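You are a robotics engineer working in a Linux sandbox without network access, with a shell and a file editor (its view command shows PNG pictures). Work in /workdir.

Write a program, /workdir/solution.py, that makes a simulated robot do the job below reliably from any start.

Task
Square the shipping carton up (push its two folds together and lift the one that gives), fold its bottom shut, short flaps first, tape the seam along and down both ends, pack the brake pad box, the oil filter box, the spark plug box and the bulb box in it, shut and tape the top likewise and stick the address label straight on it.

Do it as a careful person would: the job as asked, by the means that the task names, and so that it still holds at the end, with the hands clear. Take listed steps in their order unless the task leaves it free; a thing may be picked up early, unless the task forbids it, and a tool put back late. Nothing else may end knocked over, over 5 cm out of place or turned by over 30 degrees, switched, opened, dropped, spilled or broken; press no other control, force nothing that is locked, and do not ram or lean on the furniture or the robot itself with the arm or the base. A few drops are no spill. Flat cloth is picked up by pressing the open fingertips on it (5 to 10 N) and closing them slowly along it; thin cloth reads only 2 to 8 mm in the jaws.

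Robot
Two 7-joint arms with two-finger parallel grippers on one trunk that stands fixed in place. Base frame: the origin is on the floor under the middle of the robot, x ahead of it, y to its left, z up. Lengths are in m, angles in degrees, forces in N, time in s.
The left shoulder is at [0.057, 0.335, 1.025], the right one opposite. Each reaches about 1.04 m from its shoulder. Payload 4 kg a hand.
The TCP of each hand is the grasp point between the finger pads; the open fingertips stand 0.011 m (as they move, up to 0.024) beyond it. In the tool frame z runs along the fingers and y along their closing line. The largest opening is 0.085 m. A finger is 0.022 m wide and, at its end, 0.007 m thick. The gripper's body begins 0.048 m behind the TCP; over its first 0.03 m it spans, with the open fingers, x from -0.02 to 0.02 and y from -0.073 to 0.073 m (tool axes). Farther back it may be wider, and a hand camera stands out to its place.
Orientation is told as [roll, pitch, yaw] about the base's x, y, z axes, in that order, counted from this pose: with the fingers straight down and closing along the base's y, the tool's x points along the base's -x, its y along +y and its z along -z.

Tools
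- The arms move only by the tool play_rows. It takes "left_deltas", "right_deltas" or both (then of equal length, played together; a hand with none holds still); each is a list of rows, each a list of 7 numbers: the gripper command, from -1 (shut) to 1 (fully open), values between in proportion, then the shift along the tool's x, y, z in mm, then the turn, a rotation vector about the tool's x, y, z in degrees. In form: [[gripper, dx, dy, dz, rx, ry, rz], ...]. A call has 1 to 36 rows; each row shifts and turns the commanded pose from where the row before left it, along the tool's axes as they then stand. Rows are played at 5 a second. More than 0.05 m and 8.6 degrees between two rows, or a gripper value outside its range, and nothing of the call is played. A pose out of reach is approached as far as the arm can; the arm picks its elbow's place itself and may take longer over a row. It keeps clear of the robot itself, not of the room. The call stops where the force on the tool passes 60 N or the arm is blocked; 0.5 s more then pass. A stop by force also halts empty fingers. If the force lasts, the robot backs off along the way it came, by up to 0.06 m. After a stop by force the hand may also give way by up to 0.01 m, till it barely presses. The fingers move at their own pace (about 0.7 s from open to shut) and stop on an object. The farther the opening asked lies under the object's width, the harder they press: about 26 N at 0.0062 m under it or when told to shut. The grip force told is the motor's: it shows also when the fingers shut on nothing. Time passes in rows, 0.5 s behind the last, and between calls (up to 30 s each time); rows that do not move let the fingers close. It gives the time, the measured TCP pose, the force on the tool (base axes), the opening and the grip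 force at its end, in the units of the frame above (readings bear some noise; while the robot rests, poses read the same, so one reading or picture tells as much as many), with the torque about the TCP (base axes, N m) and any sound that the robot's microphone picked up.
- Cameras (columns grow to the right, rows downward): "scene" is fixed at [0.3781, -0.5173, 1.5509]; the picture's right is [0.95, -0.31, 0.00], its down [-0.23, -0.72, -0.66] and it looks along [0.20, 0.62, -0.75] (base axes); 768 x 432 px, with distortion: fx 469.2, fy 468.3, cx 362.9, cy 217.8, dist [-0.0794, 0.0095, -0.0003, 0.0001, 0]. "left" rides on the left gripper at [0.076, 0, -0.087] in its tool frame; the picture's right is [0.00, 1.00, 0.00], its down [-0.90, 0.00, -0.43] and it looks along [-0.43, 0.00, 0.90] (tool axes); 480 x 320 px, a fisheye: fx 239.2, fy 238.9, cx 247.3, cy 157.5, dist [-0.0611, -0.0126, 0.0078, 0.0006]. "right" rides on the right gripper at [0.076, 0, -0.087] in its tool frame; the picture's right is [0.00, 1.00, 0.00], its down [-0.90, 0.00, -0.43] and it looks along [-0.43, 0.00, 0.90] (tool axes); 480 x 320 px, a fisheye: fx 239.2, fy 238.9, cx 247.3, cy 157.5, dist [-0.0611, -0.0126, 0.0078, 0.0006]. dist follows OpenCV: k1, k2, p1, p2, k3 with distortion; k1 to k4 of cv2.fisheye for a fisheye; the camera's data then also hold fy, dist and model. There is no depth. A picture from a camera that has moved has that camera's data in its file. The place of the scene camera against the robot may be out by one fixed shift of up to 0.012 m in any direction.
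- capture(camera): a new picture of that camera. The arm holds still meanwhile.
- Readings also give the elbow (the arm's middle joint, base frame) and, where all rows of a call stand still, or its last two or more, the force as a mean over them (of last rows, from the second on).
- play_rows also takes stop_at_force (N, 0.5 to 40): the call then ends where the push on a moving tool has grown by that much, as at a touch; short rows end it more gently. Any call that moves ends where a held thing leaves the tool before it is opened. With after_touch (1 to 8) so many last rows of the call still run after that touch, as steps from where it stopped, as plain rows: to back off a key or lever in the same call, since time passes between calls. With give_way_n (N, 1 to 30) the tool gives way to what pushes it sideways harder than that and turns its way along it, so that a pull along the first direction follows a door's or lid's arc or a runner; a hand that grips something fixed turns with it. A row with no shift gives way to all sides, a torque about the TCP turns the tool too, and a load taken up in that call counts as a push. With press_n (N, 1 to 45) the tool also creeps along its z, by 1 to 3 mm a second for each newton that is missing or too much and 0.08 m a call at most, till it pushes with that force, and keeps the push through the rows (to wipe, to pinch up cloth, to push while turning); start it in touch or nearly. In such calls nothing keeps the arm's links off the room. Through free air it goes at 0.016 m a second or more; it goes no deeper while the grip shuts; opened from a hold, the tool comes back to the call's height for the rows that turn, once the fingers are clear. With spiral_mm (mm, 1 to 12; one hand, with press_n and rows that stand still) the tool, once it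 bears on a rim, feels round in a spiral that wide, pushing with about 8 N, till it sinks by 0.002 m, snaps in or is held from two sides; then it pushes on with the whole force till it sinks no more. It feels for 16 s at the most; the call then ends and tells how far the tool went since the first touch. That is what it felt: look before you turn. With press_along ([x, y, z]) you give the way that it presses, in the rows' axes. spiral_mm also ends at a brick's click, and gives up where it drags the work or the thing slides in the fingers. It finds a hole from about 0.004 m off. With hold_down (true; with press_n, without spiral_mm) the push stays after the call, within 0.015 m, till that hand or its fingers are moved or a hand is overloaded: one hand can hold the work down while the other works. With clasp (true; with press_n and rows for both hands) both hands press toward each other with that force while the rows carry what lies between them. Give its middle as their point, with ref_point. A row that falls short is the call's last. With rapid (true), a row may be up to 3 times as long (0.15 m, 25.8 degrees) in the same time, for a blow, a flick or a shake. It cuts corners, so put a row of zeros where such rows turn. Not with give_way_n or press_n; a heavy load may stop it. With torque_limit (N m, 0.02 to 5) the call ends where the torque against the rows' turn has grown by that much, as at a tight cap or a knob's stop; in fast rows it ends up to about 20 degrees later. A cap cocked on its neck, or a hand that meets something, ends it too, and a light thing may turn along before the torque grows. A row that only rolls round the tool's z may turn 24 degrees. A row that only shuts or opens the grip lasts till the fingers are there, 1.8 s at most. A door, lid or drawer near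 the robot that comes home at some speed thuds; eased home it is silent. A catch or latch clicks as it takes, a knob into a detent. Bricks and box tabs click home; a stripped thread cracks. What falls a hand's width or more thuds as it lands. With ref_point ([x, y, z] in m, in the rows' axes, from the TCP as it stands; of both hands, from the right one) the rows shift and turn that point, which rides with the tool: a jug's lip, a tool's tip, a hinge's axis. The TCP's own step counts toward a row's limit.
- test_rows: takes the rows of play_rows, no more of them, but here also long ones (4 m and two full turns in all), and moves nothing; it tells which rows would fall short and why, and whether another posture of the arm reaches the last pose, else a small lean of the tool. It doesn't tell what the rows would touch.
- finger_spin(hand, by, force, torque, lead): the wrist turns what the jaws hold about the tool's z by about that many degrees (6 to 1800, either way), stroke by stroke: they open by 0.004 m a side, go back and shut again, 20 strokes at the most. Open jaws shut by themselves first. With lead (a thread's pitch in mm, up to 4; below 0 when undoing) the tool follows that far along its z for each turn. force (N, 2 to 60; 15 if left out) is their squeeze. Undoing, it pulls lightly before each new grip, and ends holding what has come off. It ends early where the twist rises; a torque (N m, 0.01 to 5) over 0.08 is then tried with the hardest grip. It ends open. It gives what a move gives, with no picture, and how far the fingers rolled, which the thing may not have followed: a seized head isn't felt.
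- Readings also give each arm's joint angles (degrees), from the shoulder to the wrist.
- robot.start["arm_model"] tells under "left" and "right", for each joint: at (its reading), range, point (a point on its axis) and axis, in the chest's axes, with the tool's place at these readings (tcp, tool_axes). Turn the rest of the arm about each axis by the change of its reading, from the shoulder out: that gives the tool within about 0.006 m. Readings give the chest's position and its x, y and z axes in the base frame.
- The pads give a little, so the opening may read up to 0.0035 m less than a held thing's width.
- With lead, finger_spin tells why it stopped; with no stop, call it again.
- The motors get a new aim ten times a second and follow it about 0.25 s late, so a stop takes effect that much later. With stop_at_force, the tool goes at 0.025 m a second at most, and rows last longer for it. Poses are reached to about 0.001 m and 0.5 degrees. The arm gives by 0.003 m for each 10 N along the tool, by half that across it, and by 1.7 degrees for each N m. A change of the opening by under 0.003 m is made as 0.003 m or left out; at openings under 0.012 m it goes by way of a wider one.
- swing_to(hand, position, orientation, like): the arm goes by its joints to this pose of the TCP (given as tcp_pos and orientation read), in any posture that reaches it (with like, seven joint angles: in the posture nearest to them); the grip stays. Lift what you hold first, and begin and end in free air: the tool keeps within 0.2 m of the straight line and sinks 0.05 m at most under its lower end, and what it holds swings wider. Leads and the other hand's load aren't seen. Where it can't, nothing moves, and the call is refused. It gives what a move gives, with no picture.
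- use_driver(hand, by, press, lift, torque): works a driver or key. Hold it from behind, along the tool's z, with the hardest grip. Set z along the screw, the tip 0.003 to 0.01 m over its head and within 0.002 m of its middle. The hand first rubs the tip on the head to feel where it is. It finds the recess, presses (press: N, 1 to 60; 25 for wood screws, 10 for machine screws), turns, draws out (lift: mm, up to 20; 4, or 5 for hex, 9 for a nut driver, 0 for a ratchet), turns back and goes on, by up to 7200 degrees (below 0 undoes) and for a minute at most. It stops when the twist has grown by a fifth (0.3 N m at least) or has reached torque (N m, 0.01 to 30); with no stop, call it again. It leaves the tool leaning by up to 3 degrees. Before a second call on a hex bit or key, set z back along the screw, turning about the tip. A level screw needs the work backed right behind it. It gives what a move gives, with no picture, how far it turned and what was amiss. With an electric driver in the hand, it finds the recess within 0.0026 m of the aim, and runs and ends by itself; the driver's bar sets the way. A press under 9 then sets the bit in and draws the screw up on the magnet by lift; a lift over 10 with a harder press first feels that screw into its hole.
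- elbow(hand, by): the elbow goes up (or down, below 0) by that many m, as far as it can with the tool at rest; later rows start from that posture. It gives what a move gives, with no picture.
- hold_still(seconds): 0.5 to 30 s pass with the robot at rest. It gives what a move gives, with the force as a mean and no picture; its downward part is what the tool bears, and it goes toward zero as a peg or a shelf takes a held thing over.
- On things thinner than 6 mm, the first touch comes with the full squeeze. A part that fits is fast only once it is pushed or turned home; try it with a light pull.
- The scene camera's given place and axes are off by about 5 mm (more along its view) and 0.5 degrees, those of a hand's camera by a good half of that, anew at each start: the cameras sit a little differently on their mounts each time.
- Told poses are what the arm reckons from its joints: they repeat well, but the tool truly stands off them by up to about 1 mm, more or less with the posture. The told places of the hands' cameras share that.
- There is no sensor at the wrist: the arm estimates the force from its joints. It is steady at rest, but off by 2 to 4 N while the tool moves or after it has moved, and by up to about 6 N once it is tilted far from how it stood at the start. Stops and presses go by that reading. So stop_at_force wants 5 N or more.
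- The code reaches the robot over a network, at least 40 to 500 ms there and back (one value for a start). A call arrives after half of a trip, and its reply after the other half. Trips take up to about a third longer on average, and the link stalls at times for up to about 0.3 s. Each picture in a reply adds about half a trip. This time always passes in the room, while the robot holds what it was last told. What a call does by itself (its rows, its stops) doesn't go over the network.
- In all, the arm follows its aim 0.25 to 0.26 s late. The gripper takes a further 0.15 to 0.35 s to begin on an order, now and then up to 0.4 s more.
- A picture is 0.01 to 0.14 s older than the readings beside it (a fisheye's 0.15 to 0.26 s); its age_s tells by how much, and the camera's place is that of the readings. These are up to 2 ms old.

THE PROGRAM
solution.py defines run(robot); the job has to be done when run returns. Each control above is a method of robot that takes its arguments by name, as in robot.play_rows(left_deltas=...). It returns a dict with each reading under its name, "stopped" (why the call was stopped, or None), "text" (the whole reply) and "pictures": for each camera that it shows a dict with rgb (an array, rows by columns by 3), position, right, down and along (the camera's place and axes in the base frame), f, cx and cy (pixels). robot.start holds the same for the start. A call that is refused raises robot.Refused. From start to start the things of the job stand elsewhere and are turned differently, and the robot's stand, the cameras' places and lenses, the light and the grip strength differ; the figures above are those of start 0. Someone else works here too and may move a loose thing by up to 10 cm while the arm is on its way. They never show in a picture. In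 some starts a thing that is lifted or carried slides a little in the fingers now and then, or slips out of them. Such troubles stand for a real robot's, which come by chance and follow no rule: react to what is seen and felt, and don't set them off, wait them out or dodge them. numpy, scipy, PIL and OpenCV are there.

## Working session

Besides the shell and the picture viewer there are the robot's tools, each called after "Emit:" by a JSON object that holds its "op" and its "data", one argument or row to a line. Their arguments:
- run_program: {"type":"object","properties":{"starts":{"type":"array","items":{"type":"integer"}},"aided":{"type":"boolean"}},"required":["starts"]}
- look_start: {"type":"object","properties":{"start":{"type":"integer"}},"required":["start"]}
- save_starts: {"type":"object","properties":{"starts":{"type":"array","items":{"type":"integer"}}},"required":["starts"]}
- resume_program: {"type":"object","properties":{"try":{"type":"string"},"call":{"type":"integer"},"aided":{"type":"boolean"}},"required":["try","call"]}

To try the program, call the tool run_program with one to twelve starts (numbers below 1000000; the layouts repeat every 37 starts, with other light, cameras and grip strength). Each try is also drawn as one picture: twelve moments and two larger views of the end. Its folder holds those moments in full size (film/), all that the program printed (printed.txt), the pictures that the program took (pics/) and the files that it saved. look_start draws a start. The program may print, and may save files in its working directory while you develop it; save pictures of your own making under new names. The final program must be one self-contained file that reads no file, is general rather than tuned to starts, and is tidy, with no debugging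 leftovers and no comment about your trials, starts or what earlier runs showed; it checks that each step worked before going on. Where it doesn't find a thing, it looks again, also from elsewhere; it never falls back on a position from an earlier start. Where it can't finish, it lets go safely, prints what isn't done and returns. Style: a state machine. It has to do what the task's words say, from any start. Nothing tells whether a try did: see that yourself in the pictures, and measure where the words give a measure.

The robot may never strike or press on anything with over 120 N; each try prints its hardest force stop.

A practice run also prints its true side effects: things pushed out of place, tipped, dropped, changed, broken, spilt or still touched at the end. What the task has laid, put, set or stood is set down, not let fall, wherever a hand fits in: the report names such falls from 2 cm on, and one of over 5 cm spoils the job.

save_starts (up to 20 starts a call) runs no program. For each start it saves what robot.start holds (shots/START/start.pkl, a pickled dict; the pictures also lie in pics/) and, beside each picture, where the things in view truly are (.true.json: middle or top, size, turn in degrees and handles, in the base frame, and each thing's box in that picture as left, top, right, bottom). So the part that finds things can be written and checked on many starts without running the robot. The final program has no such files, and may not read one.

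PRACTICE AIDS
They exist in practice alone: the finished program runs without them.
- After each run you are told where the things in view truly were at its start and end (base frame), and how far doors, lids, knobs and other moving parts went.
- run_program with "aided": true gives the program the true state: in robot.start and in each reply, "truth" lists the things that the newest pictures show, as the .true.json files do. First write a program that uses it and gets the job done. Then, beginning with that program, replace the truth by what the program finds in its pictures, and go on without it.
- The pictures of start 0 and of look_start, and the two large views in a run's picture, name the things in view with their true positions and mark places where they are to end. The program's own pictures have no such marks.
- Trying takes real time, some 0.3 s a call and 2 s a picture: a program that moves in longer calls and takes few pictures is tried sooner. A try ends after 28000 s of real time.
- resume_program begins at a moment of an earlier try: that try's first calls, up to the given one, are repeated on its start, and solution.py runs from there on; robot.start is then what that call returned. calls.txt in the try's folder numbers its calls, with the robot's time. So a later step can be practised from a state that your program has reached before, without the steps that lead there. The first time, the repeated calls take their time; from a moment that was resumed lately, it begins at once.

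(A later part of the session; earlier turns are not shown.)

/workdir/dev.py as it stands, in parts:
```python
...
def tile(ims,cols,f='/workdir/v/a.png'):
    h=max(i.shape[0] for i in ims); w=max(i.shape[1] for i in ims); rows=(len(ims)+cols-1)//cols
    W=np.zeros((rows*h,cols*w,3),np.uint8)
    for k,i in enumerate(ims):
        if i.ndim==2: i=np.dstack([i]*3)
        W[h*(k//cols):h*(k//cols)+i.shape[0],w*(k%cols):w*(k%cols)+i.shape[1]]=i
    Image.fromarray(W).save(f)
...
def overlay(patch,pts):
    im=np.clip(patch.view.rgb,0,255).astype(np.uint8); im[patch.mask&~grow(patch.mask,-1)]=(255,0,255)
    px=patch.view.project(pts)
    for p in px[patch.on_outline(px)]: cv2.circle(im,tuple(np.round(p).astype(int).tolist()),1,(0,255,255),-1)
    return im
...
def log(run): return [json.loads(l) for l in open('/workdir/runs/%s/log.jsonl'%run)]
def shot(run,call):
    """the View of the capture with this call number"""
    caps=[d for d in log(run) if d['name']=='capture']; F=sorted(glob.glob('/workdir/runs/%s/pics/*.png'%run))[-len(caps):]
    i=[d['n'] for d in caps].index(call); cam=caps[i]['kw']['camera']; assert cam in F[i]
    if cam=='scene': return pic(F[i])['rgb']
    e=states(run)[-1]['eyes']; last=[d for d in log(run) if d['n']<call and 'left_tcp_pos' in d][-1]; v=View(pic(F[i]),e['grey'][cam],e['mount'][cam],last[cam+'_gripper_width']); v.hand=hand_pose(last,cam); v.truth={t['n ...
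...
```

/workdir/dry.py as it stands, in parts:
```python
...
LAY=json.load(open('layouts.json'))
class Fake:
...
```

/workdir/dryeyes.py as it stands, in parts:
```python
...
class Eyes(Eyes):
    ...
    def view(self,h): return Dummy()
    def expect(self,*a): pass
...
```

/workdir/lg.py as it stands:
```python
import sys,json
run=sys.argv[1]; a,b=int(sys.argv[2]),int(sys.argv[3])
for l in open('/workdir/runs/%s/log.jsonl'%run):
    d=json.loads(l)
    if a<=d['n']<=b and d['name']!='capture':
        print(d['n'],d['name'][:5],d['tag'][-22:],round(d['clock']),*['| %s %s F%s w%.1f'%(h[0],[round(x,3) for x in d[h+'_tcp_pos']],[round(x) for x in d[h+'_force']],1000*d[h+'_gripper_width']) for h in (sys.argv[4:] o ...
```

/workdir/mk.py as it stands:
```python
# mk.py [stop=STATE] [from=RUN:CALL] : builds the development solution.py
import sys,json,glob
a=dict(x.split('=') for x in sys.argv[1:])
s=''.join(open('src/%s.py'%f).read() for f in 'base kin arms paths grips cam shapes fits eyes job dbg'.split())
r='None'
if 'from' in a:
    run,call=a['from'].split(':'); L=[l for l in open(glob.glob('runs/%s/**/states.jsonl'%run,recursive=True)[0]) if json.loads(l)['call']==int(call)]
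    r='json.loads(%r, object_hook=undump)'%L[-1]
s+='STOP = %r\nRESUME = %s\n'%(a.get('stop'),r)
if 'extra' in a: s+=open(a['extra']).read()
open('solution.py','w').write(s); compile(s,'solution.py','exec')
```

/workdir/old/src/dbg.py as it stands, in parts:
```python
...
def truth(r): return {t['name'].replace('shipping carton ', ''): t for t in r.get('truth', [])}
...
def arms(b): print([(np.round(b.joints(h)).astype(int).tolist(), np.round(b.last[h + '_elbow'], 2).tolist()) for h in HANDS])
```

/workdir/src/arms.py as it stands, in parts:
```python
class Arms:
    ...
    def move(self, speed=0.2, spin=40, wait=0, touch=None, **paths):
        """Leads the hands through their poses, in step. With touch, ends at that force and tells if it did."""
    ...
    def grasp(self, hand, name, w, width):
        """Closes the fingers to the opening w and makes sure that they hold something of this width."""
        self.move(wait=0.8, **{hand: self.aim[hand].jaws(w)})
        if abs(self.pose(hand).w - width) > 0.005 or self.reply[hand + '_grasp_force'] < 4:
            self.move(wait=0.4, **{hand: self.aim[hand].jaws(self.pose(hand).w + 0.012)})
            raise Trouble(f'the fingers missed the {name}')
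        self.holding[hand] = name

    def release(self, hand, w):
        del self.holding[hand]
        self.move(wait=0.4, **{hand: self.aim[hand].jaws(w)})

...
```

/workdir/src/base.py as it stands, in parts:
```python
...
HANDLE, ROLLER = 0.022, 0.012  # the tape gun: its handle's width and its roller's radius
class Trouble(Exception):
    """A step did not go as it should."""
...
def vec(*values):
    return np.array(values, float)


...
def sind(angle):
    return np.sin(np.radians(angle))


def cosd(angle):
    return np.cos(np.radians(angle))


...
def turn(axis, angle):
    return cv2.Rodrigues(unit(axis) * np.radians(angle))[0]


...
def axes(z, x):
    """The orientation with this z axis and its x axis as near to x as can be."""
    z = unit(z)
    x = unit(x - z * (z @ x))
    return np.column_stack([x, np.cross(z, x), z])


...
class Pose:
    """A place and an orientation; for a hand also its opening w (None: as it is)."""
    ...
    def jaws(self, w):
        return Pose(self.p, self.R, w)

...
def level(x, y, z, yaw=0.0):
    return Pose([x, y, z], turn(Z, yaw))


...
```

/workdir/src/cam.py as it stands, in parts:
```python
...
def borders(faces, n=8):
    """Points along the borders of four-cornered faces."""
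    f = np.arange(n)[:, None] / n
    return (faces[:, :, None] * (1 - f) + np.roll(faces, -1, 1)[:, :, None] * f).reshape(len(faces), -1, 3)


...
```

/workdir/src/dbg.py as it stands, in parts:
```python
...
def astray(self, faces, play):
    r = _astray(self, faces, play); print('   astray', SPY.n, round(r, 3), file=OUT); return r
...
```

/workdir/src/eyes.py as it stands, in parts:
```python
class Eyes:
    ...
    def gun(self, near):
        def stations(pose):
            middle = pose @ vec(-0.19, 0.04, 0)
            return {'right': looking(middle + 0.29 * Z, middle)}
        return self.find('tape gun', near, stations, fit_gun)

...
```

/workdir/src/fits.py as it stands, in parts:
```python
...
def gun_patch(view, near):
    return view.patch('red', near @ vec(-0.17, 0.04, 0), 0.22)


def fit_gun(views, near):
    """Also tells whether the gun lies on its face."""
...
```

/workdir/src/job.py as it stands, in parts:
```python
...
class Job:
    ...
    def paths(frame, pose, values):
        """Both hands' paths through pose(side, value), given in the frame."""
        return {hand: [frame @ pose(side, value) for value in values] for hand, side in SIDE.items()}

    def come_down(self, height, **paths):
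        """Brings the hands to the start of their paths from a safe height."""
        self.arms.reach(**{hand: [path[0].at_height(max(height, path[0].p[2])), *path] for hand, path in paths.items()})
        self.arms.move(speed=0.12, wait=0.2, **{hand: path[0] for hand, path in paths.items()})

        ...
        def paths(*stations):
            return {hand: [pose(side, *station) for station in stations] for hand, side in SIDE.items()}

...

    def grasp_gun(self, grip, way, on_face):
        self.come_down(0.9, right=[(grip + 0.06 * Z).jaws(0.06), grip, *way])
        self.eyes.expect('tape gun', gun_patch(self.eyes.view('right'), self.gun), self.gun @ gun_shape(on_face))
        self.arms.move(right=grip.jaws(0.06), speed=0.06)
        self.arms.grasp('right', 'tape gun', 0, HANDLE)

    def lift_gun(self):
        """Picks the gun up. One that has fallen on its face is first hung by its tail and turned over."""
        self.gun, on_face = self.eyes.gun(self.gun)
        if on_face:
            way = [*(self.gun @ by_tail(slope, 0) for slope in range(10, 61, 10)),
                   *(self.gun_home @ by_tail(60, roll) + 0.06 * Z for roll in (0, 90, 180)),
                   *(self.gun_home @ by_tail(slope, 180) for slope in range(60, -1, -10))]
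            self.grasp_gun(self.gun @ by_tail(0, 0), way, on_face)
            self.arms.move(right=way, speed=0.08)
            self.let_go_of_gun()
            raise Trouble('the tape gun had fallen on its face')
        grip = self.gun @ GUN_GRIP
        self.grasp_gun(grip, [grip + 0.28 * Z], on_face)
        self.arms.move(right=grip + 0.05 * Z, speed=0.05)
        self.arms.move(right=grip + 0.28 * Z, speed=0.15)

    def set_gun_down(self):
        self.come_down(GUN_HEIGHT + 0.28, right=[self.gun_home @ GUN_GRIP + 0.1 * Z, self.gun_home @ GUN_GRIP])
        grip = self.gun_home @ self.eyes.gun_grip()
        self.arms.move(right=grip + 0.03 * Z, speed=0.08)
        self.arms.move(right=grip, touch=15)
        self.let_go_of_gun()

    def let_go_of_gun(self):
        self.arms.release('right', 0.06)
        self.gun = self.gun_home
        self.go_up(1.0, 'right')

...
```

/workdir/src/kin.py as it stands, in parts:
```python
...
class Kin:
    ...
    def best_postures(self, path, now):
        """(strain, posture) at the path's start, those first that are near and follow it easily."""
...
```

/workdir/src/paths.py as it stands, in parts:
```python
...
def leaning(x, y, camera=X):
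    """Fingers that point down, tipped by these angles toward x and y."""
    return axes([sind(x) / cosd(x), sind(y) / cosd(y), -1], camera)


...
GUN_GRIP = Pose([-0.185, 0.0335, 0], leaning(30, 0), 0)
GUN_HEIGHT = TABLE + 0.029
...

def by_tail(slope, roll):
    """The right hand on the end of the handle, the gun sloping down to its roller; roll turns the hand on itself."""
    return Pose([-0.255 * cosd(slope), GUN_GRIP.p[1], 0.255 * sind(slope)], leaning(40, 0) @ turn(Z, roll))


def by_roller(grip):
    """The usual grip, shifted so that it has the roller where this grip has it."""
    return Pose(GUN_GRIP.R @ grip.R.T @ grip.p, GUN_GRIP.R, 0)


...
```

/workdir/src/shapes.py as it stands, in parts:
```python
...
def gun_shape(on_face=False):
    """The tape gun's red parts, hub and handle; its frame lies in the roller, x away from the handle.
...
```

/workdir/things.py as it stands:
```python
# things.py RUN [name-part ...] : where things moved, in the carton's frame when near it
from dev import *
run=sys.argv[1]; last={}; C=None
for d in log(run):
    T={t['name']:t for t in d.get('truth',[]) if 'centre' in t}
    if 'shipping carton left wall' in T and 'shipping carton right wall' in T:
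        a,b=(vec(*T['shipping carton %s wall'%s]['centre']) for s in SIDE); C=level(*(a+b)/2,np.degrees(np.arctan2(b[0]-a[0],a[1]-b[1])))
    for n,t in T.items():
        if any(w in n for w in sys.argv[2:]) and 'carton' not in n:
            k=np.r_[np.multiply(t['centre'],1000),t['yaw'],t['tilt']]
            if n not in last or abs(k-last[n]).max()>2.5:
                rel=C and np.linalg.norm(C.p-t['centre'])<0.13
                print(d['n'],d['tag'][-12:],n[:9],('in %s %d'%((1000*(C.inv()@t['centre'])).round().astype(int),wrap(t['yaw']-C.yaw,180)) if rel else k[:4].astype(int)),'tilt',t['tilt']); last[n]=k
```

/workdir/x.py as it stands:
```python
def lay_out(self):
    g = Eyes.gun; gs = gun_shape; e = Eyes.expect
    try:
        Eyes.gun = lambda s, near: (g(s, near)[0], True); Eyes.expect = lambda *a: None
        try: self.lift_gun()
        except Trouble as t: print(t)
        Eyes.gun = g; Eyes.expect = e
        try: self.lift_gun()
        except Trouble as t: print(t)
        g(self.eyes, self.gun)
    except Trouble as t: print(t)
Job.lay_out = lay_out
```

Emit:
{"op": "run_program", "data": {
  "starts": [17,9],
  "aided": true
}}

```text
start 17: the program ran to its end; ended at 79 s after 33 calls; force stops 1, the hardest at 60 N; side effects: none; picture: runs/056_start17/film.png
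truly, at the start (base frame, m): brake pad box middle [0.486, 0.294, 0.755], turned -82.0 degrees; shipping carton inside top [0.544, 0.125, 0.818], turned -89.0 degrees; oil filter box middle [0.538, 0.4, 0.764], turned -90.0 degrees; spark plug box middle [0.618, 0.328, 0.753], turned -128.0 degrees; bulb box middle [0.618, 0.432, 0.759], turned -69.0 degrees; address label middle [0.765, 0.344, 0.815], turned -69.0 degrees; shipping carton back bottom flap middle [0.504, -0.026, 0.751], turned to 0.0 degrees (shut 90.0, open 0.0); shipping carton right bottom flap middle [0.508, -0.061, 0.744], turned to -0.0 degrees (shut 90.0, open 0.0); shipping carton front bottom flap middle [0.5, 0.124, 0.742], turned to 0.0 degrees (shut 90.0, open 0.0); label feeder middle [0.767, 0.345, 0.777], turned -69.0 degrees; shipping carton left bottom flap middle [0.503, 0.159, 0.748], turned to 0.0 degrees (shut 90.0, open 0.0); shipping carton back wall middle [0.59, -0.024, 0.751], turned to 178.0 degrees (shut 90.0, open 0.0); shipping carton right wall middle [0.591, -0.06, 0.744], turned to 2.0 degrees (shut 90.0, open 0.0); shipping carton left wall middle [0.586, 0.161, 0.748], turned to 2.0 degrees (shut 90.0, open 0.0)
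truly, at the end (base frame, m): brake pad box middle [0.485, 0.3, 0.755], turned -87.0 degrees; shipping carton inside top [0.535, 0.147, 0.818], turned -90.0 degrees; oil filter box middle [0.538, 0.4, 0.764], turned -90.0 degrees; spark plug box middle [0.618, 0.328, 0.753], turned -128.0 degrees; bulb box middle [0.618, 0.432, 0.759], turned -69.0 degrees; address label middle [0.765, 0.344, 0.815], turned -69.0 degrees; red tape gun middle [0.725, -0.345, 0.789], turned 126.0 degrees; shipping carton right top flap middle [0.66, -0.038, 0.744], turned to -0.0 degrees (shut 90.0, open 0.0); shipping carton left bottom flap middle [0.494, 0.182, 0.748], turned to 0.0 degrees (shut 90.0, open 0.0); shipping carton left wall middle [0.577, 0.182, 0.748], turned to 2.0 degrees (shut 90.0, open 0.0); shipping carton right wall middle [0.577, -0.039, 0.744], turned to 2.0 degrees (shut 90.0, open 0.0); shipping carton front bottom flap middle [0.49, 0.146, 0.742], turned to 0.0 degrees (shut 90.0, open 0.0); shipping carton left top flap middle [0.659, 0.182, 0.748], turned to 0.0 degrees (shut 90.0, open 0.0); shipping carton back top flap middle [0.663, -0.003, 0.751], turned to 0.0 degrees (shut 90.0, open 0.0); shipping carton back wall middle [0.577, -0.003, 0.751], turned to 178.0 degrees (shut 90.0, open 0.0); shipping carton right bottom flap middle [0.495, -0.039, 0.744], turned to -0.0 degrees (shut 90.0, open 0.0)
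truly, parts that move: shipping carton back bottom flap turns from 90 (shut) to 0 (open) degrees: 0 at the start, 0 to 0 on the way, 0 at the end; shipping carton right bottom flap turns from 90 (shut) to 0 (open) degrees: -0 at the start, -0 to -0 on the way, -0 at the end; shipping carton front bottom flap turns from 90 (shut) to 0 (open) degrees: 0 at the start, 0 to 0 on the way, 0 at the end; shipping carton left bottom flap turns from 90 (shut) to 0 (open) degrees: 0 at the start, 0 to 0 on the way, 0 at the end; shipping carton back wall turns from 90 (shut) to 0 (open) degrees: 178 at the start, 178 to 178 on the way, 178 at the end; shipping carton right wall turns from 90 (shut) to 0 (open) degrees: 2 at the start, 2 to 2 on the way, 2 at the end; shipping carton left wall turns from 90 (shut) to 0 (open) degrees: 2 at the start, 2 to 2 on the way, 2 at the end; shipping carton right top flap turns from 90 (shut) to 0 (open) degrees: -0 at the start, -0 to -0 on the way, -0 at the end
stopped in row 29 (right hand): the force on the tool passed its limit at 60 N (the readings are from after the stop); the commanded pose is now the measured one
the tape gun is not to be seen
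the tape gun is not to be seen

start 9: the program ran to its end; ended at 75 s after 36 calls; force stops 0; side effects: none; picture: runs/056_start9/film.png
truly, at the start (base frame, m): shipping carton middle [0.586, 0.041, 0.742], turned -96.0 degrees; brake pad box middle [0.507, 0.235, 0.755], turned -69.0 degrees; shipping carton inside top [0.544, 0.045, 0.818], turned -96.0 degrees; oil filter box middle [0.509, 0.357, 0.764], turned -127.0 degrees; spark plug box middle [0.609, 0.214, 0.753], turned 168.0 degrees; bulb box middle [0.606, 0.368, 0.759], turned -118.0 degrees; address label middle [0.778, 0.213, 0.815], turned -120.0 degrees; shipping carton back bottom flap middle [0.484, -0.099, 0.751], turned to 0.0 degrees (shut 90.0, open 0.0); shipping carton right bottom flap middle [0.484, -0.134, 0.744], turned to -0.0 degrees (shut 90.0, open 0.0); shipping carton front bottom flap middle [0.5, 0.05, 0.742], turned to 0.0 degrees (shut 90.0, open 0.0); shipping carton left bottom flap middle [0.508, 0.085, 0.748], turned to 0.0 degrees (shut 90.0, open 0.0); shipping carton back wall middle [0.57, -0.108, 0.751], turned to 178.0 degrees (shut 90.0, open 0.0); shipping carton right wall middle [0.566, -0.143, 0.744], turned to 2.0 degrees (shut 90.0, open 0.0); shipping carton left wall middle [0.59, 0.076, 0.748], turned to 2.0 degrees (shut 90.0, open 0.0); shipping carton back top flap middle [0.656, -0.117, 0.751], turned to 0.0 degrees (shut 90.0, open 0.0); shipping carton right top flap middle [0.648, -0.152, 0.744], turned to -0.0 degrees (shut 90.0, open 0.0)
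truly, at the end (base frame, m): brake pad box middle [0.508, 0.238, 0.755], turned -69.0 degrees; shipping carton inside top [0.549, 0.069, 0.818], turned -99.0 degrees; oil filter box middle [0.509, 0.357, 0.764], turned -127.0 degrees; spark plug box middle [0.609, 0.214, 0.753], turned 168.0 degrees; bulb box middle [0.606, 0.368, 0.759], turned -118.0 degrees; address label middle [0.778, 0.213, 0.815], turned -120.0 degrees; red tape gun middle [0.462, -0.322, 0.769], turned 160.0 degrees; shipping carton right top flap middle [0.642, -0.134, 0.744], turned to -0.0 degrees (shut 90.0, open 0.0); shipping carton left bottom flap middle [0.515, 0.111, 0.748], turned to 0.0 degrees (shut 90.0, open 0.0); shipping carton right wall middle [0.56, -0.12, 0.744], turned to 2.0 degrees (shut 90.0, open 0.0); shipping carton left wall middle [0.597, 0.097, 0.748], turned to 2.0 degrees (shut 90.0, open 0.0); shipping carton front bottom flap middle [0.506, 0.077, 0.742], turned to 0.0 degrees (shut 90.0, open 0.0); shipping carton back top flap middle [0.651, -0.1, 0.751], turned to 0.0 degrees (shut 90.0, open 0.0); shipping carton back wall middle [0.566, -0.085, 0.751], turned to 178.0 degrees (shut 90.0, open 0.0); shipping carton left top flap middle [0.678, 0.084, 0.748], turned to 0.0 degrees (shut 90.0, open 0.0); shipping carton front top flap middle [0.676, 0.048, 0.742], turned to 0.0 degrees (shut 90.0, open 0.0)
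truly, parts that move: shipping carton back bottom flap turns from 90 (shut) to 0 (open) degrees: 0 at the start, 0 to 0 on the way, 0 at the end; shipping carton right bottom flap turns from 90 (shut) to 0 (open) degrees: -0 at the start, -0 to -0 on the way, -0 at the end; shipping carton front bottom flap turns from 90 (shut) to 0 (open) degrees: 0 at the start, 0 to 0 on the way, 0 at the end; shipping carton left bottom flap turns from 90 (shut) to 0 (open) degrees: 0 at the start, 0 to 0 on the way, 0 at the end; shipping carton back wall turns from 90 (shut) to 0 (open) degrees: 178 at the start, 178 to 178 on the way, 178 at the end; shipping carton right wall turns from 90 (shut) to 0 (open) degrees: 2 at the start, 2 to 2 on the way, 2 at the end; shipping carton left wall turns from 90 (shut) to 0 (open) degrees: 2 at the start, 2 to 2 on the way, 2 at the end; shipping carton back top flap turns from 90 (shut) to 0 (open) degrees: 0 at the start, 0 to 0 on the way, 0 at the end
the tape gun had fallen on its face
the tape gun is not to be seen
the tape gun is not to be seen
```

```bash
cd /workdir; python3 things.py 056_start17 gun | head -8; python3 things.py 056_start9 gun | head -8; python3 lg.py 056_start9 14 19 right; python3 lg.py 056_start17 14 19 right; cat > t.py <<'E'
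from dev import *
ims=[]
for run in ('056_start9','056_start17'):
    F=sorted(glob.glob('runs/%s/film/*.png'%run)); print([f.split('/')[-1] for f in F])
    ims+=[cv2.resize(np.array(Image.open(f).convert('RGB')),None,fx=0.5,fy=0.5) for f in F[6:9]]
tile(ims,3)
E
python3 t.py
```

```text
1 enexpr>:1010 red tape  [ 711 -257  769   13] tilt 0
16 ift_gun:1189 red tape  [ 796 -337  983  -49] tilt 66
17 ift_gun:1189 red tape  [ 662 -262  825  126] tilt 90
18 183/gun:1046 red tape  [ 725 -345  789  126] tilt 90
1 enexpr>:1010 red tape  [ 667 -365  769  -22] tilt 0
16 ift_gun:1189 red tape  [ 689 -482  986  -87] tilt 64
17 ift_gun:1189 red tape  [ 464 -326  774  160] tilt 8
18 _of_gun:1205 red tape  [ 462 -322  769  160] tilt 0
14 play_ un:1188/grasp_gun:1178 33 | r [0.554, -0.339, 0.769] F[0, 3, -1] w60.4 
15 play_ un:1188/grasp_gun:1179 35 | r [0.554, -0.339, 0.769] F[0, 2, 0] w22.0 
16 play_ out:1566/lift_gun:1189 43 | r [0.674, -0.384, 1.05] F[-1, 2, -5] w22.0 
17 play_ out:1566/lift_gun:1189 50 | r [0.557, -0.34, 0.782] F[-2, 0, 19] w22.0 
18 play_ 190/let_go_of_gun:1205 52 | r [0.555, -0.337, 0.778] F[0, 0, 20] w60.4 
19 play_ 190/let_go_of_gun:1207 54 | r [0.555, -0.341, 1.0] F[-1, 2, -1] w60.4 
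14 play_ un:1188/grasp_gun:1178 36 | r [0.602, -0.299, 0.769] F[1, -2, 4] w60.3 
15 play_ un:1188/grasp_gun:1179 38 | r [0.602, -0.299, 0.769] F[1, -2, 4] w21.8 
16 play_ out:1566/lift_gun:1189 47 | r [0.727, -0.27, 1.05] F[0, -1, -2] w21.8 
17 play_ out:1566/lift_gun:1189 53 | r [0.626, -0.298, 0.873] F[1, -2, 2] w0.0 
18 play_ lift_gun:1183/gun:1046 59 | r [0.633, -0.278, 0.948] F[1, -1, 1] w85.1 
['00_0s.png', '01_8s.png', '02_13s.png', '03_23s.png', '04_28s.png', '05_35s.png', '06_43s.png', '07_50s.png', '08_60s.png', '09_66s.png', '10_71s.png', '11_75s.png']
['00_0s.png', '01_8s.png', '02_14s.png', '03_26s.png', '04_32s.png', '05_39s.png', '06_47s.png', '07_53s.png', '08_59s.png', '09_70s.png', '10_76s.png', '11_79s.png']
```

View /workdir/v/a.png

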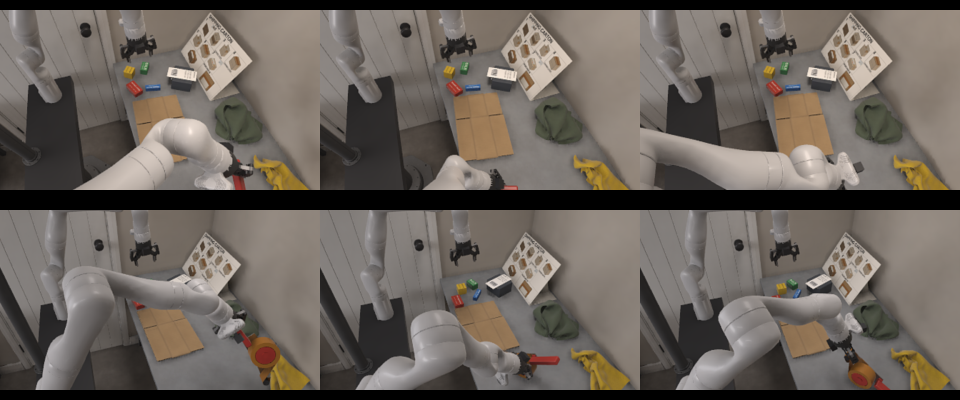

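```bash
cd /workdir; python3 - <<'E'
s=open('src/paths.py').read()
a=s.index('def by_tail'); b=s.index('def by_roller')
s=s[:a]+'''def by_tail(slope, roll, bend):
    """The right hand at an angle on the end of the handle, which slopes down to the roller and is rolled on itself."""
    return Pose(GUN_GRIP.p * Y, turn(Y, slope) @ turn(X, roll)) @ Pose(-0.255 * X, turn(Y, bend) @ axes(X, Z))


'''+s[b:]
open('src/paths.py','w').write(s)
s=open('src/job.py').read()
a=s.index("            way = [*(self.gun @ by_tail"); b=s.index("            self.let_go_of_gun()\n            raise")
s=s[:a]+'''            grip = self.gun @ by_tail(0, 0, 40) + -0.004 * Z
            way = [grip + 0.1 * Z,
                   *(self.gun_home @ (by_tail(60, roll, 40) + vec(-0.12, 0, 0.05)) for roll in range(0, 181, 30)),
                   *(self.gun_home @ by_tail(slope, 180, 1.5 * slope - 50) for slope in range(60, -1, -10))]
            self.grasp_gun(grip, way, on_face)
            self.arms.move(right=way, speed=0.1)
'''+s[b:]
open('src/job.py','w').write(s)
E
cat > t.py <<'E'
from dry import *
for n in (9,17,32,33,5,11):
    L=LAY[str(n)]; r=Fake(n); g=level(*L['gun']); k=r.k['right']; out=[]
    for sg in (1,-1):
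        grip = g @ by_tail(0, 0, 40) + -0.004 * Z
        way = [grip+0.06*Z,grip,grip + 0.1 * Z,*(g @ (by_tail(60, sg*roll, 40) + vec(-0.12, 0, 0.05)) for roll in range(0, 181, 30)),*(g @ by_tail(slope, 180, 1.5 * slope - 50) for slope in range(60, -1, -10))]
        b=k.best_postures(way,r.q['right']); out.append(b and (round(b[0][0],1),b[0][1].round()))
    print(n,out)
E
python3 t.py
```

```text
9 [(np.float64(5.0), array([ -21.,   64.,  -60.,  131.,  122.,   89., -144.])), (np.float64(2.0), array([ 47.,  48.,  40., 133., -23., -28., -32.]))]
17 [(np.float64(2.0), array([  2.,  42.,  10., 132.,  26., -47., -11.])), (np.float64(4.7), array([  35.,   59.,   60.,  133., -136.,   71.,  129.]))]
32 [[], (np.float64(5.2), array([-61.,  65., -60., 121., -28., -32.,  81.]))]
33 [(np.float64(2.7), array([  8.,  43.,  20., 135.,  26., -51., -18.])), (np.float64(4.4), array([ -50.,   72.,  -70.,  133.,  147.,   60., -100.]))]
5 [[], []]
11 [(np.float64(1.3), array([-63.,  56., -50., 133.,  -2., -31.,  57.])), (np.float64(7.3), array([-75.,  83., -80., 132., 138.,  48., -68.]))]
```

```bash
cd /workdir; cat > t.py <<'E'
from dry import *
for n in (9,17,32,33,5,11,4,7,0,19):
    L=LAY[str(n)]; r=Fake(n); g=level(*L['gun']); k=r.k['right']; out=[]
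    for sg in (1,-1):
      for b0 in (40,30):
        grip = g @ by_tail(0, 0, b0) + -0.004 * Z
        way = [grip+0.06*Z,grip,grip + 0.1 * Z,*(g @ (by_tail(60, sg*roll, b0) + vec((roll-180)/1200, 0, 0.05)) for roll in range(0, 181, 30)),*(g @ by_tail(slope, 180, np.interp(slope,[0,60],[-50,b0])) for slope in range(60, -1, -10))]
        b=k.best_postures(way,r.q['right']); out.append(b and float(round(b[0][0],1)))
    print(n,L['gun'],out)
E
python3 t.py
```

```text
9 [0.7719062644125677, -0.4950240270409096, 0.769, -28.81369114073846] [1.2, 3.6, 2.0, 2.6]
17 [0.8597721288746353, -0.2758072900890697, 0.769, 13.585544925723019] [1.5, 1.5, 2.5, 1.9]
32 [0.8905209617655322, -0.43227729678952037, 0.769, 8.483905644085905] [9.2, 0.9, 1.6, 1.4]
33 [0.8535162179322686, -0.3271932830821946, 0.769, 8.03936226038417] [1.5, 3.3, 2.8, 3.3]
5 [0.7826223617750797, -0.4372162257878218, 0.769, 0.7022617969302232] [[], [], [], []]
11 [0.8153174075692926, -0.40757015583599915, 0.769, 11.953925310649575] [1.2, 1.9, 2.1, 2.4]
4 [0.8962361621527815, -0.3726694876070803, 0.769, 21.301108756573623] [[], 0.9, 0.9, 2.8]
7 [0.8441097149630999, -0.3724205817425843, 0.769, 25.580866254526164] [[], 1.4, 0.8, 3.0]
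0 [0.761049888414121, -0.47508460668638297, 0.769, -3.3434144934926184] [[], [], [], []]
19 [0.8490717621910726, -0.38134115256599577, 0.769, 7.7698816687080505] [1.8, 2.0, 2.2, 2.4]
```

```bash
cd /workdir; cat > t.py <<'E'
from dry import *
for n in (9,17,32,33,5,11,4,7,0,19):
    L=LAY[str(n)]; r=Fake(n); g=level(*L['gun']); k=r.k['right']; out=[]
    for sg in (-1,):
      for b0 in (40,34):
        grip = g @ by_tail(0, 0, b0) + -0.004 * Z
        way = [grip+0.06*Z,grip,grip + 0.1 * Z,*(g @ (by_tail(70, sg*roll, b0) + vec((roll-180)/900, 0, 0.04)) for roll in range(0, 181, 30)),*(g @ by_tail(slope, 180, np.interp(slope,[0,70],[-50,b0])) for slope in range(70, -1, -10))]
        b=k.best_postures(way,r.q['right']); out.append(b and float(round(b[0][0],1)))
    print(n,out)
E
python3 t.py
```

```text
9 [[], 2.4]
17 [8.0, 0.8]
32 [[], 3.5]
33 [5.9, 1.5]
5 [[], []]
11 [1.8, 2.6]
4 [[], 9.8]
7 [2.4, 5.6]
0 [[], []]
19 [5.1, 1.2]
```

```bash
cd /workdir; cat > t.py <<'E'
from dry import *
for n in (9,17,32,33,5,11,4,7,0,19):
    L=LAY[str(n)]; r=Fake(n); g=level(*L['gun']); k=r.k['right']; out=[]
    for gx in (0.82,0.84):
        b0=38; spot=level(gx,-0.42,GUN_HEIGHT)
        grip = g @ by_tail(0, 0, b0) + -0.004 * Z
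        way = [grip+0.06*Z,grip,grip + 0.1 * Z,*(spot @ (by_tail(60, -roll, b0) + vec((roll-180)/1200, 0, 0.05)) for roll in range(0, 181, 30)),*(spot @ by_tail(slope, 180, np.interp(slope,[0,60],[-50,b0])) for slope in range(60, -1, -10))]
        b=k.best_postures(way,r.q['right']); out.append(b and float(round(b[0][0],1)))
    print(n,out)
print(np.round([LAY[k]['gun'] for k in LAY],2).T[[0,1,3]])
E
python3 t.py
```

```text
9 [3.8, 2.4]
17 [3.1, 2.5]
32 [2.8, 2.2]
33 [3.1, 3.0]
5 [[], []]
11 [2.9, 2.3]
4 [2.7, 2.2]
7 [2.7, 2.2]
0 [[], []]
19 [2.8, 2.4]
[[  0.76   0.82   0.77   0.77   0.9    0.78   0.78   0.84   0.81   0.77   0.78   0.82   0.82   0.87   0.76   0.87   0.74   0.86   0.8    0.85   0.87   0.78   0.79
    0.81   0.78   0.78   0.78   0.77   0.85   0.78   0.78   0.78   0.89   0.85   0.79   0.77   0.82]
 [ -0.48  -0.53  -0.41  -0.5   -0.37  -0.44  -0.44  -0.37  -0.39  -0.5   -0.46  -0.41  -0.4   -0.48  -0.5   -0.39  -0.52  -0.28  -0.5   -0.38  -0.4   -0.44  -0.38
   -0.36  -0.48  -0.49  -0.45  -0.51  -0.42  -0.36  -0.47  -0.45  -0.43  -0.33  -0.37  -0.53  -0.33]
 [ -3.34 -18.09  26.12 -22.17  21.3    0.7    0.    25.58  -5.52 -28.81  -3.37  11.95  -4.07   4.4  -15.67   2.12 -20.15  13.59  -8.6    7.77   9.06 -17.8   13.79
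   25.35 -18.58   0.     0.   -10.02 -13.92  25.39  -2.81   0.3    8.48   8.04   6.11 -15.86  26.49]]
```

```bash
cd /workdir; sed -i 's/for gx in (0.82,0.84):/for gx,b0 in ((0.85,44),(0.85,50),(0.87,50)):/; s/b0=38; //; s/^print(np.*//; s/for n in (.*):/for n in (32,33,5,0,16,2):/' t.py; python3 t.py
```

```text
32 [3.4, [], []]
33 [3.3, [], []]
5 [7.2, [], []]
0 [[], [], []]
16 [[], [], []]
2 [3.5, [], []]
```

```bash
cd /workdir; cat > t.py <<'E'
from dry import *
r=Fake(0); k=r.k['right']
for b0 in (50,56):
 for gx in (0.82,0.86):
  for sg in (1,-1):
   for div in (1200,900):
        spot=level(gx,-0.42,GUN_HEIGHT)
        way = [*(spot @ (by_tail(60, sg*roll, b0) + vec((roll-180)/div, 0, 0.05)) for roll in range(0, 181, 30)),*(spot @ by_tail(slope, 180, np.interp(slope,[0,60],[-50,b0])) for slope in range(60, -1, -10))]
        print(b0,gx,sg,div,[b and (float(round(b[0][0],1)),b[0][1].round()) for b in (k.best_postures(w,r.q['right']) for w in (way,way[6:]))])
E
python3 t.py
```

```text
50 0.82 1 1200 [(6.0, array([  3.,  42.,  20.,  51.,  -9., 108.,  14.])), (2.5, array([ -50.,   49.,  -60.,  126.,   -7.,  -57., -136.]))]
50 0.82 1 900 [(5.6, array([-34.,  49., -70.,  64.,  37., 112., -25.])), (2.5, array([ -50.,   49.,  -60.,  126.,   -7.,  -57., -136.]))]
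50 0.82 -1 1200 [(8.8, array([ 16.,  48.,  60.,  52., -31., 114.,  30.])), (2.5, array([ -50.,   49.,  -60.,  126.,   -7.,  -57., -136.]))]
50 0.82 -1 900 [(7.5, array([ 27.,  49.,  80.,  67., -35., 113.,  43.])), (2.5, array([ -50.,   49.,  -60.,  126.,   -7.,  -57., -136.]))]
50 0.86 1 1200 [[], (0.1, array([  6.,  34.,  20., 121.,  15., -56., 162.]))]
50 0.86 1 900 [(6.3, array([  3.,  40.,  20.,  55.,  -8., 107.,  14.])), (0.1, array([  6.,  34.,  20., 121.,  15., -56., 162.]))]
50 0.86 -1 1200 [[], (0.1, array([  6.,  34.,  20., 121.,  15., -56., 162.]))]
50 0.86 -1 900 [(6.2, array([ 18.,  47.,  60.,  55., -29., 112.,  30.])), (0.1, array([  6.,  34.,  20., 121.,  15., -56., 162.]))]
56 0.82 1 1200 [[], (4.1, array([ -50.,   55.,  -60.,  128.,    1.,  -67., -135.]))]
56 0.82 1 900 [(9.6, array([  4.,  38.,  20.,  60.,  -6., 109.,  14.])), (4.1, array([ -50.,   55.,  -60.,  128.,    1.,  -67., -135.]))]
56 0.82 -1 1200 [[], (4.1, array([ -50.,   55.,  -60.,  128.,    1.,  -67., -135.]))]
56 0.82 -1 900 [[], (4.1, array([ -50.,   55.,  -60.,  128.,    1.,  -67., -135.]))]
56 0.86 1 1200 [[], (0.2, array([  6.,  39.,  20., 122.,  12., -68., 164.]))]
56 0.86 1 900 [[], (0.2, array([  6.,  39.,  20., 122.,  12., -68., 164.]))]
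56 0.86 -1 1200 [[], (0.2, array([  6.,  39.,  20., 122.,  12., -68., 164.]))]
56 0.86 -1 900 [[], (0.2, array([  6.,  39.,  20., 122.,  12., -68., 164.]))]
```

```bash
cd /workdir; python3 - <<'E'
s=open('src/paths.py').read()
a=s.index('def by_tail'); b=s.index('def by_roller')
s=s[:a]+'''def by_tail(slope, roll):
    """The right hand on the end of the handle, which slopes down to the roller; roll turns the hand on itself."""
    hand = leaning(40 + slope * 2 / 3, 0, Z) @ turn(Z, roll)
    return Pose([-0.255 * cosd(slope), GUN_GRIP.p[1], 0.255 * sind(slope)], hand)


'''+s[b:]
open('src/paths.py','w').write(s)
s=open('src/job.py').read()
a=s.index("    def grasp_gun"); b=s.index("    def set_gun_down")
s=s[:a]+'''    def lift_gun(self):
        """Picks the gun up. One that has fallen on its face is first taken by its tail and turned over."""
        self.gun, on_face = self.eyes.gun(self.gun)
        grip = self.gun @ (by_tail(0, 0) + -0.004 * Z if on_face else GUN_GRIP)
        self.come_down(0.9, right=[(grip + 0.06 * Z).jaws(0.06), grip, grip + 0.28 * Z])
        self.eyes.expect('tape gun', gun_patch(self.eyes.view('right'), self.gun), self.gun @ gun_shape(on_face))
        self.arms.move(right=grip.jaws(0.06), speed=0.06)
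        self.arms.grasp('right', 'tape gun', 0, HANDLE)
        self.arms.move(right=grip + 0.05 * Z, speed=0.05)
        self.arms.move(right=grip + 0.28 * Z, speed=0.15)
        if on_face:
            self.gun = level(0.84, (self.gun_home @ (-0.1 * X))[1], GUN_HEIGHT)
            way = [self.gun @ by_tail(slope, 180) for slope in range(60, -1, -10)]
            self.come_down(GUN_HEIGHT + 0.3, right=way)
            self.arms.move(right=way, speed=0.06)
            self.let_go_of_gun()
            raise Trouble('the tape gun had fallen on its face')

'''+s[b:]
s=s.replace('''        self.arms.move(right=grip, touch=15)
        self.let_go_of_gun()
''','''        self.arms.move(right=grip, touch=15)
        self.gun = self.gun_home
        self.let_go_of_gun()
''').replace('''        self.arms.release('right', 0.06)
        self.gun = self.gun_home
''','''        self.arms.release('right', 0.06)
''')
open('src/job.py','w').write(s)
E
python3 mk.py extra=x.py
```

```text
(no output)
```

Emit:
{"op": "run_program", "data": {
  "starts": [17,10],
  "aided": true
}}

```text
start 17: the program ran to its end; ended at 93 s after 32 calls; force stops 0; side effects: none; picture: runs/057_start17/film.png
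truly, at the start (base frame, m): brake pad box middle [0.486, 0.294, 0.755], turned -82.0 degrees; shipping carton inside top [0.544, 0.125, 0.818], turned -89.0 degrees; oil filter box middle [0.538, 0.4, 0.764], turned -90.0 degrees; spark plug box middle [0.618, 0.328, 0.753], turned -128.0 degrees; bulb box middle [0.618, 0.432, 0.759], turned -69.0 degrees; address label middle [0.765, 0.344, 0.815], turned -69.0 degrees; shipping carton back bottom flap middle [0.504, -0.026, 0.751], turned to 0.0 degrees (shut 90.0, open 0.0); shipping carton right bottom flap middle [0.508, -0.061, 0.744], turned to -0.0 degrees (shut 90.0, open 0.0); shipping carton front bottom flap middle [0.5, 0.124, 0.742], turned to 0.0 degrees (shut 90.0, open 0.0); label feeder middle [0.767, 0.345, 0.777], turned -69.0 degrees; shipping carton left bottom flap middle [0.503, 0.159, 0.748], turned to 0.0 degrees (shut 90.0, open 0.0); shipping carton back wall middle [0.59, -0.024, 0.751], turned to 178.0 degrees (shut 90.0, open 0.0); shipping carton right wall middle [0.591, -0.06, 0.744], turned to 2.0 degrees (shut 90.0, open 0.0); shipping carton left wall middle [0.586, 0.161, 0.748], turned to 2.0 degrees (shut 90.0, open 0.0)
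truly, at the end (base frame, m): brake pad box middle [0.486, 0.294, 0.755], turned -82.0 degrees; shipping carton inside top [0.544, 0.125, 0.818], turned -89.0 degrees; oil filter box middle [0.538, 0.4, 0.764], turned -90.0 degrees; spark plug box middle [0.618, 0.328, 0.753], turned -128.0 degrees; bulb box middle [0.618, 0.432, 0.759], turned -69.0 degrees; address label middle [0.765, 0.344, 0.815], turned -69.0 degrees; red tape gun middle [0.71, -0.253, 0.767], turned 7.0 degrees; shipping carton right wall middle [0.591, -0.06, 0.744], turned to 2.0 degrees (shut 90.0, open 0.0); shipping carton right top flap middle [0.673, -0.058, 0.744], turned to -0.0 degrees (shut 90.0, open 0.0); shipping carton back wall middle [0.59, -0.024, 0.751], turned to 178.0 degrees (shut 90.0, open 0.0); shipping carton right bottom flap middle [0.508, -0.061, 0.744], turned to -0.0 degrees (shut 90.0, open 0.0); shipping carton back top flap middle [0.676, -0.022, 0.751], turned to 0.0 degrees (shut 90.0, open 0.0); shipping carton back bottom flap middle [0.504, -0.026, 0.751], turned to 0.0 degrees (shut 90.0, open 0.0); shipping carton left bottom flap middle [0.503, 0.159, 0.748], turned to 0.0 degrees (shut 90.0, open 0.0); shipping carton left wall middle [0.586, 0.161, 0.748], turned to 2.0 degrees (shut 90.0, open 0.0); shipping carton front bottom flap middle [0.5, 0.124, 0.742], turned to 0.0 degrees (shut 90.0, open 0.0)
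truly, parts that move: shipping carton back bottom flap turns from 90 (shut) to 0 (open) degrees: 0 at the start, 0 to 0 on the way, 0 at the end; shipping carton right bottom flap turns from 90 (shut) to 0 (open) degrees: -0 at the start, -0 to -0 on the way, -0 at the end; shipping carton front bottom flap turns from 90 (shut) to 0 (open) degrees: 0 at the start, 0 to 0 on the way, 0 at the end; shipping carton left bottom flap turns from 90 (shut) to 0 (open) degrees: 0 at the start, 0 to 0 on the way, 0 at the end; shipping carton back wall turns from 90 (shut) to 0 (open) degrees: 178 at the start, 178 to 178 on the way, 178 at the end; shipping carton right wall turns from 90 (shut) to 0 (open) degrees: 2 at the start, 2 to 2 on the way, 2 at the end; shipping carton left wall turns from 90 (shut) to 0 (open) degrees: 2 at the start, 2 to 2 on the way, 2 at the end; shipping carton right top flap turns from 90 (shut) to 0 (open) degrees: -0 at the start, -0 to -0 on the way, -0 at the end
the tape gun had fallen on its face
the tape gun is not where it was

start 10: the program ran to its end; ended at 76 s after 34 calls; force stops 0; side effects: none; picture: runs/057_start10/film.png
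truly, at the start (base frame, m): brake pad box middle [0.515, 0.215, 0.755], turned -90.0 degrees; shipping carton inside top [0.572, 0.01, 0.818], turned -90.0 degrees; oil filter box middle [0.52, 0.335, 0.764], turned -102.0 degrees; spark plug box middle [0.605, 0.215, 0.753], turned -90.0 degrees; bulb box middle [0.61, 0.335, 0.759], turned -81.0 degrees; address label middle [0.762, 0.255, 0.815], turned -90.0 degrees; shipping carton back bottom flap middle [0.528, -0.14, 0.751], turned to 0.0 degrees (shut 90.0, open 0.0); shipping carton right bottom flap middle [0.532, -0.175, 0.744], turned to -0.0 degrees (shut 90.0, open 0.0); shipping carton front bottom flap middle [0.528, 0.01, 0.742], turned to 0.0 degrees (shut 90.0, open 0.0); shipping carton back wall middle [0.614, -0.14, 0.751], turned to 178.0 degrees (shut 90.0, open 0.0); shipping carton left bottom flap middle [0.532, 0.045, 0.748], turned to 0.0 degrees (shut 90.0, open 0.0); shipping carton right wall middle [0.614, -0.175, 0.744], turned to 2.0 degrees (shut 90.0, open 0.0); shipping carton left wall middle [0.615, 0.045, 0.748], turned to 2.0 degrees (shut 90.0, open 0.0); shipping carton back top flap middle [0.701, -0.14, 0.751], turned to 0.0 degrees (shut 90.0, open 0.0); shipping carton right top flap middle [0.697, -0.175, 0.744], turned to -0.0 degrees (shut 90.0, open 0.0); shipping carton front top flap middle [0.701, 0.01, 0.742], turned to 0.0 degrees (shut 90.0, open 0.0)
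truly, at the end (base frame, m): brake pad box middle [0.515, 0.215, 0.755], turned -90.0 degrees; shipping carton inside top [0.572, 0.01, 0.818], turned -90.0 degrees; oil filter box middle [0.52, 0.335, 0.764], turned -102.0 degrees; spark plug box middle [0.605, 0.215, 0.753], turned -90.0 degrees; bulb box middle [0.61, 0.335, 0.759], turned -81.0 degrees; address label middle [0.762, 0.255, 0.815], turned -90.0 degrees; red tape gun middle [0.716, -0.396, 0.767], turned 8.0 degrees; shipping carton right wall middle [0.614, -0.175, 0.744], turned to 2.0 degrees (shut 90.0, open 0.0); shipping carton right top flap middle [0.697, -0.175, 0.744], turned to -0.0 degrees (shut 90.0, open 0.0); shipping carton right bottom flap middle [0.532, -0.175, 0.744], turned to -0.0 degrees (shut 90.0, open 0.0); shipping carton back wall middle [0.614, -0.14, 0.751], turned to 178.0 degrees (shut 90.0, open 0.0); shipping carton back top flap middle [0.701, -0.14, 0.751], turned to 0.0 degrees (shut 90.0, open 0.0); shipping carton left bottom flap middle [0.532, 0.045, 0.748], turned to 0.0 degrees (shut 90.0, open 0.0); shipping carton back bottom flap middle [0.528, -0.14, 0.751], turned to 0.0 degrees (shut 90.0, open 0.0); shipping carton left wall middle [0.615, 0.045, 0.748], turned to 2.0 degrees (shut 90.0, open 0.0); shipping carton front bottom flap middle [0.528, 0.01, 0.742], turned to 0.0 degrees (shut 90.0, open 0.0)
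truly, parts that move: shipping carton back bottom flap turns from 90 (shut) to 0 (open) degrees: 0 at the start, 0 to 0 on the way, 0 at the end; shipping carton right bottom flap turns from 90 (shut) to 0 (open) degrees: -0 at the start, -0 to -0 on the way, -0 at the end; shipping carton front bottom flap turns from 90 (shut) to 0 (open) degrees: 0 at the start, 0 to 0 on the way, 0 at the end; shipping carton back wall turns from 90 (shut) to 0 (open) degrees: 178 at the start, 178 to 178 on the way, 178 at the end; shipping carton left bottom flap turns from 90 (shut) to 0 (open) degrees: 0 at the start, 0 to 0 on the way, 0 at the end; shipping carton right wall turns from 90 (shut) to 0 (open) degrees: 2 at the start, 2 to 2 on the way, 2 at the end; shipping carton left wall turns from 90 (shut) to 0 (open) degrees: 2 at the start, 2 to 2 on the way, 2 at the end; shipping carton back top flap turns from 90 (shut) to 0 (open) degrees: 0 at the start, 0 to 0 on the way, 0 at the end
the tape gun had fallen on its face
the tape gun is not where it was
```

```bash
cd /workdir; cut -c1-220 runs/057_start17/out.txt runs/057_start10/out.txt; cat > t.py <<'E'
from dev import *
ims=[]
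for run in ('057_start17','057_start10'):
    caps=[d['n'] for d in log(run) if d['name']=='capture'][-3:-1]
    v=shot(run,caps[0]); near=level(0.84,v.truth['red tape gun']['centre'][1],GUN_HEIGHT,0)
    pose,face,m=fit_gun([v],near); ims.append(overlay(gun_patch(v,near),pose@borders(gun_shape(face))))
    v=shot(run,caps[1]); p=gun_patch(v,pose); ims.append(overlay(p,pose@borders(gun_shape(face)))); print([p.astray(pose@gun_shape(face),k) for k in (0.005,0.01,0.015,0.02,0.03)])
tile(ims,2)
E
python3 t.py
```

```text
# survey call 0 t 0.0
   see 9 tape gun [0.8583, -0.2758, 0.769, 12.7574] 0.0 0.91 | true ([0.711, -0.257, 0.769], 13.0, 0, [[0.623, -0.294, 0.769]])
   see 25 tape gun [0.8506, -0.2531, 0.769, 6.4806] 1.0 0.79 | true ([0.71, -0.253, 0.767], 7.0, 176, [[0.615, -0.247, 0.761]])
   see 27 tape gun [0.8506, -0.2534, 0.769, 6.4628] 1.0 0.79 | true ([0.71, -0.253, 0.767], 7.0, 176, [[0.615, -0.247, 0.761]])
   astray 30 0.054
   see 32 tape gun [0.8502, -0.2534, 0.769, 6.5205] 1.0 0.78 | true ([0.71, -0.253, 0.767], 7.0, 176, [[0.615, -0.247, 0.761]])
# end call 32 t 92.7
# survey call 0 t 0.0
   see 10 tape gun [0.7801, -0.4456, 0.769, 0.2525] 0.0 0.9 | true ([0.64, -0.395, 0.769], 0.0, 0, [[0.547, -0.412, 0.769]])
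   see 26 tape gun [0.8562, -0.3929, 0.769, 8.0934] 1.0 0.77 | true ([0.716, -0.396, 0.767], 8.0, 176, [[0.621, -0.392, 0.761]])
   see 28 tape gun [0.8566, -0.3922, 0.769, 8.2872] 1.0 0.76 | true ([0.716, -0.396, 0.767], 8.0, 176, [[0.621, -0.392, 0.761]])
   astray 31 0.049
   see 33 tape gun [0.8561, -0.3926, 0.769, 8.2762] 1.0 0.76 | true ([0.716, -0.396, 0.767], 8.0, 176, [[0.621, -0.392, 0.761]])
# end call 33 t 76.2
[np.float64(0.05352403420819817), np.float64(0.021527572987319374), np.float64(0.0), np.float64(0.0), np.float64(0.0)]
[np.float64(0.04883262084840513), np.float64(0.0147977638934561), np.float64(0.0), np.float64(0.0), np.float64(0.0)]
```

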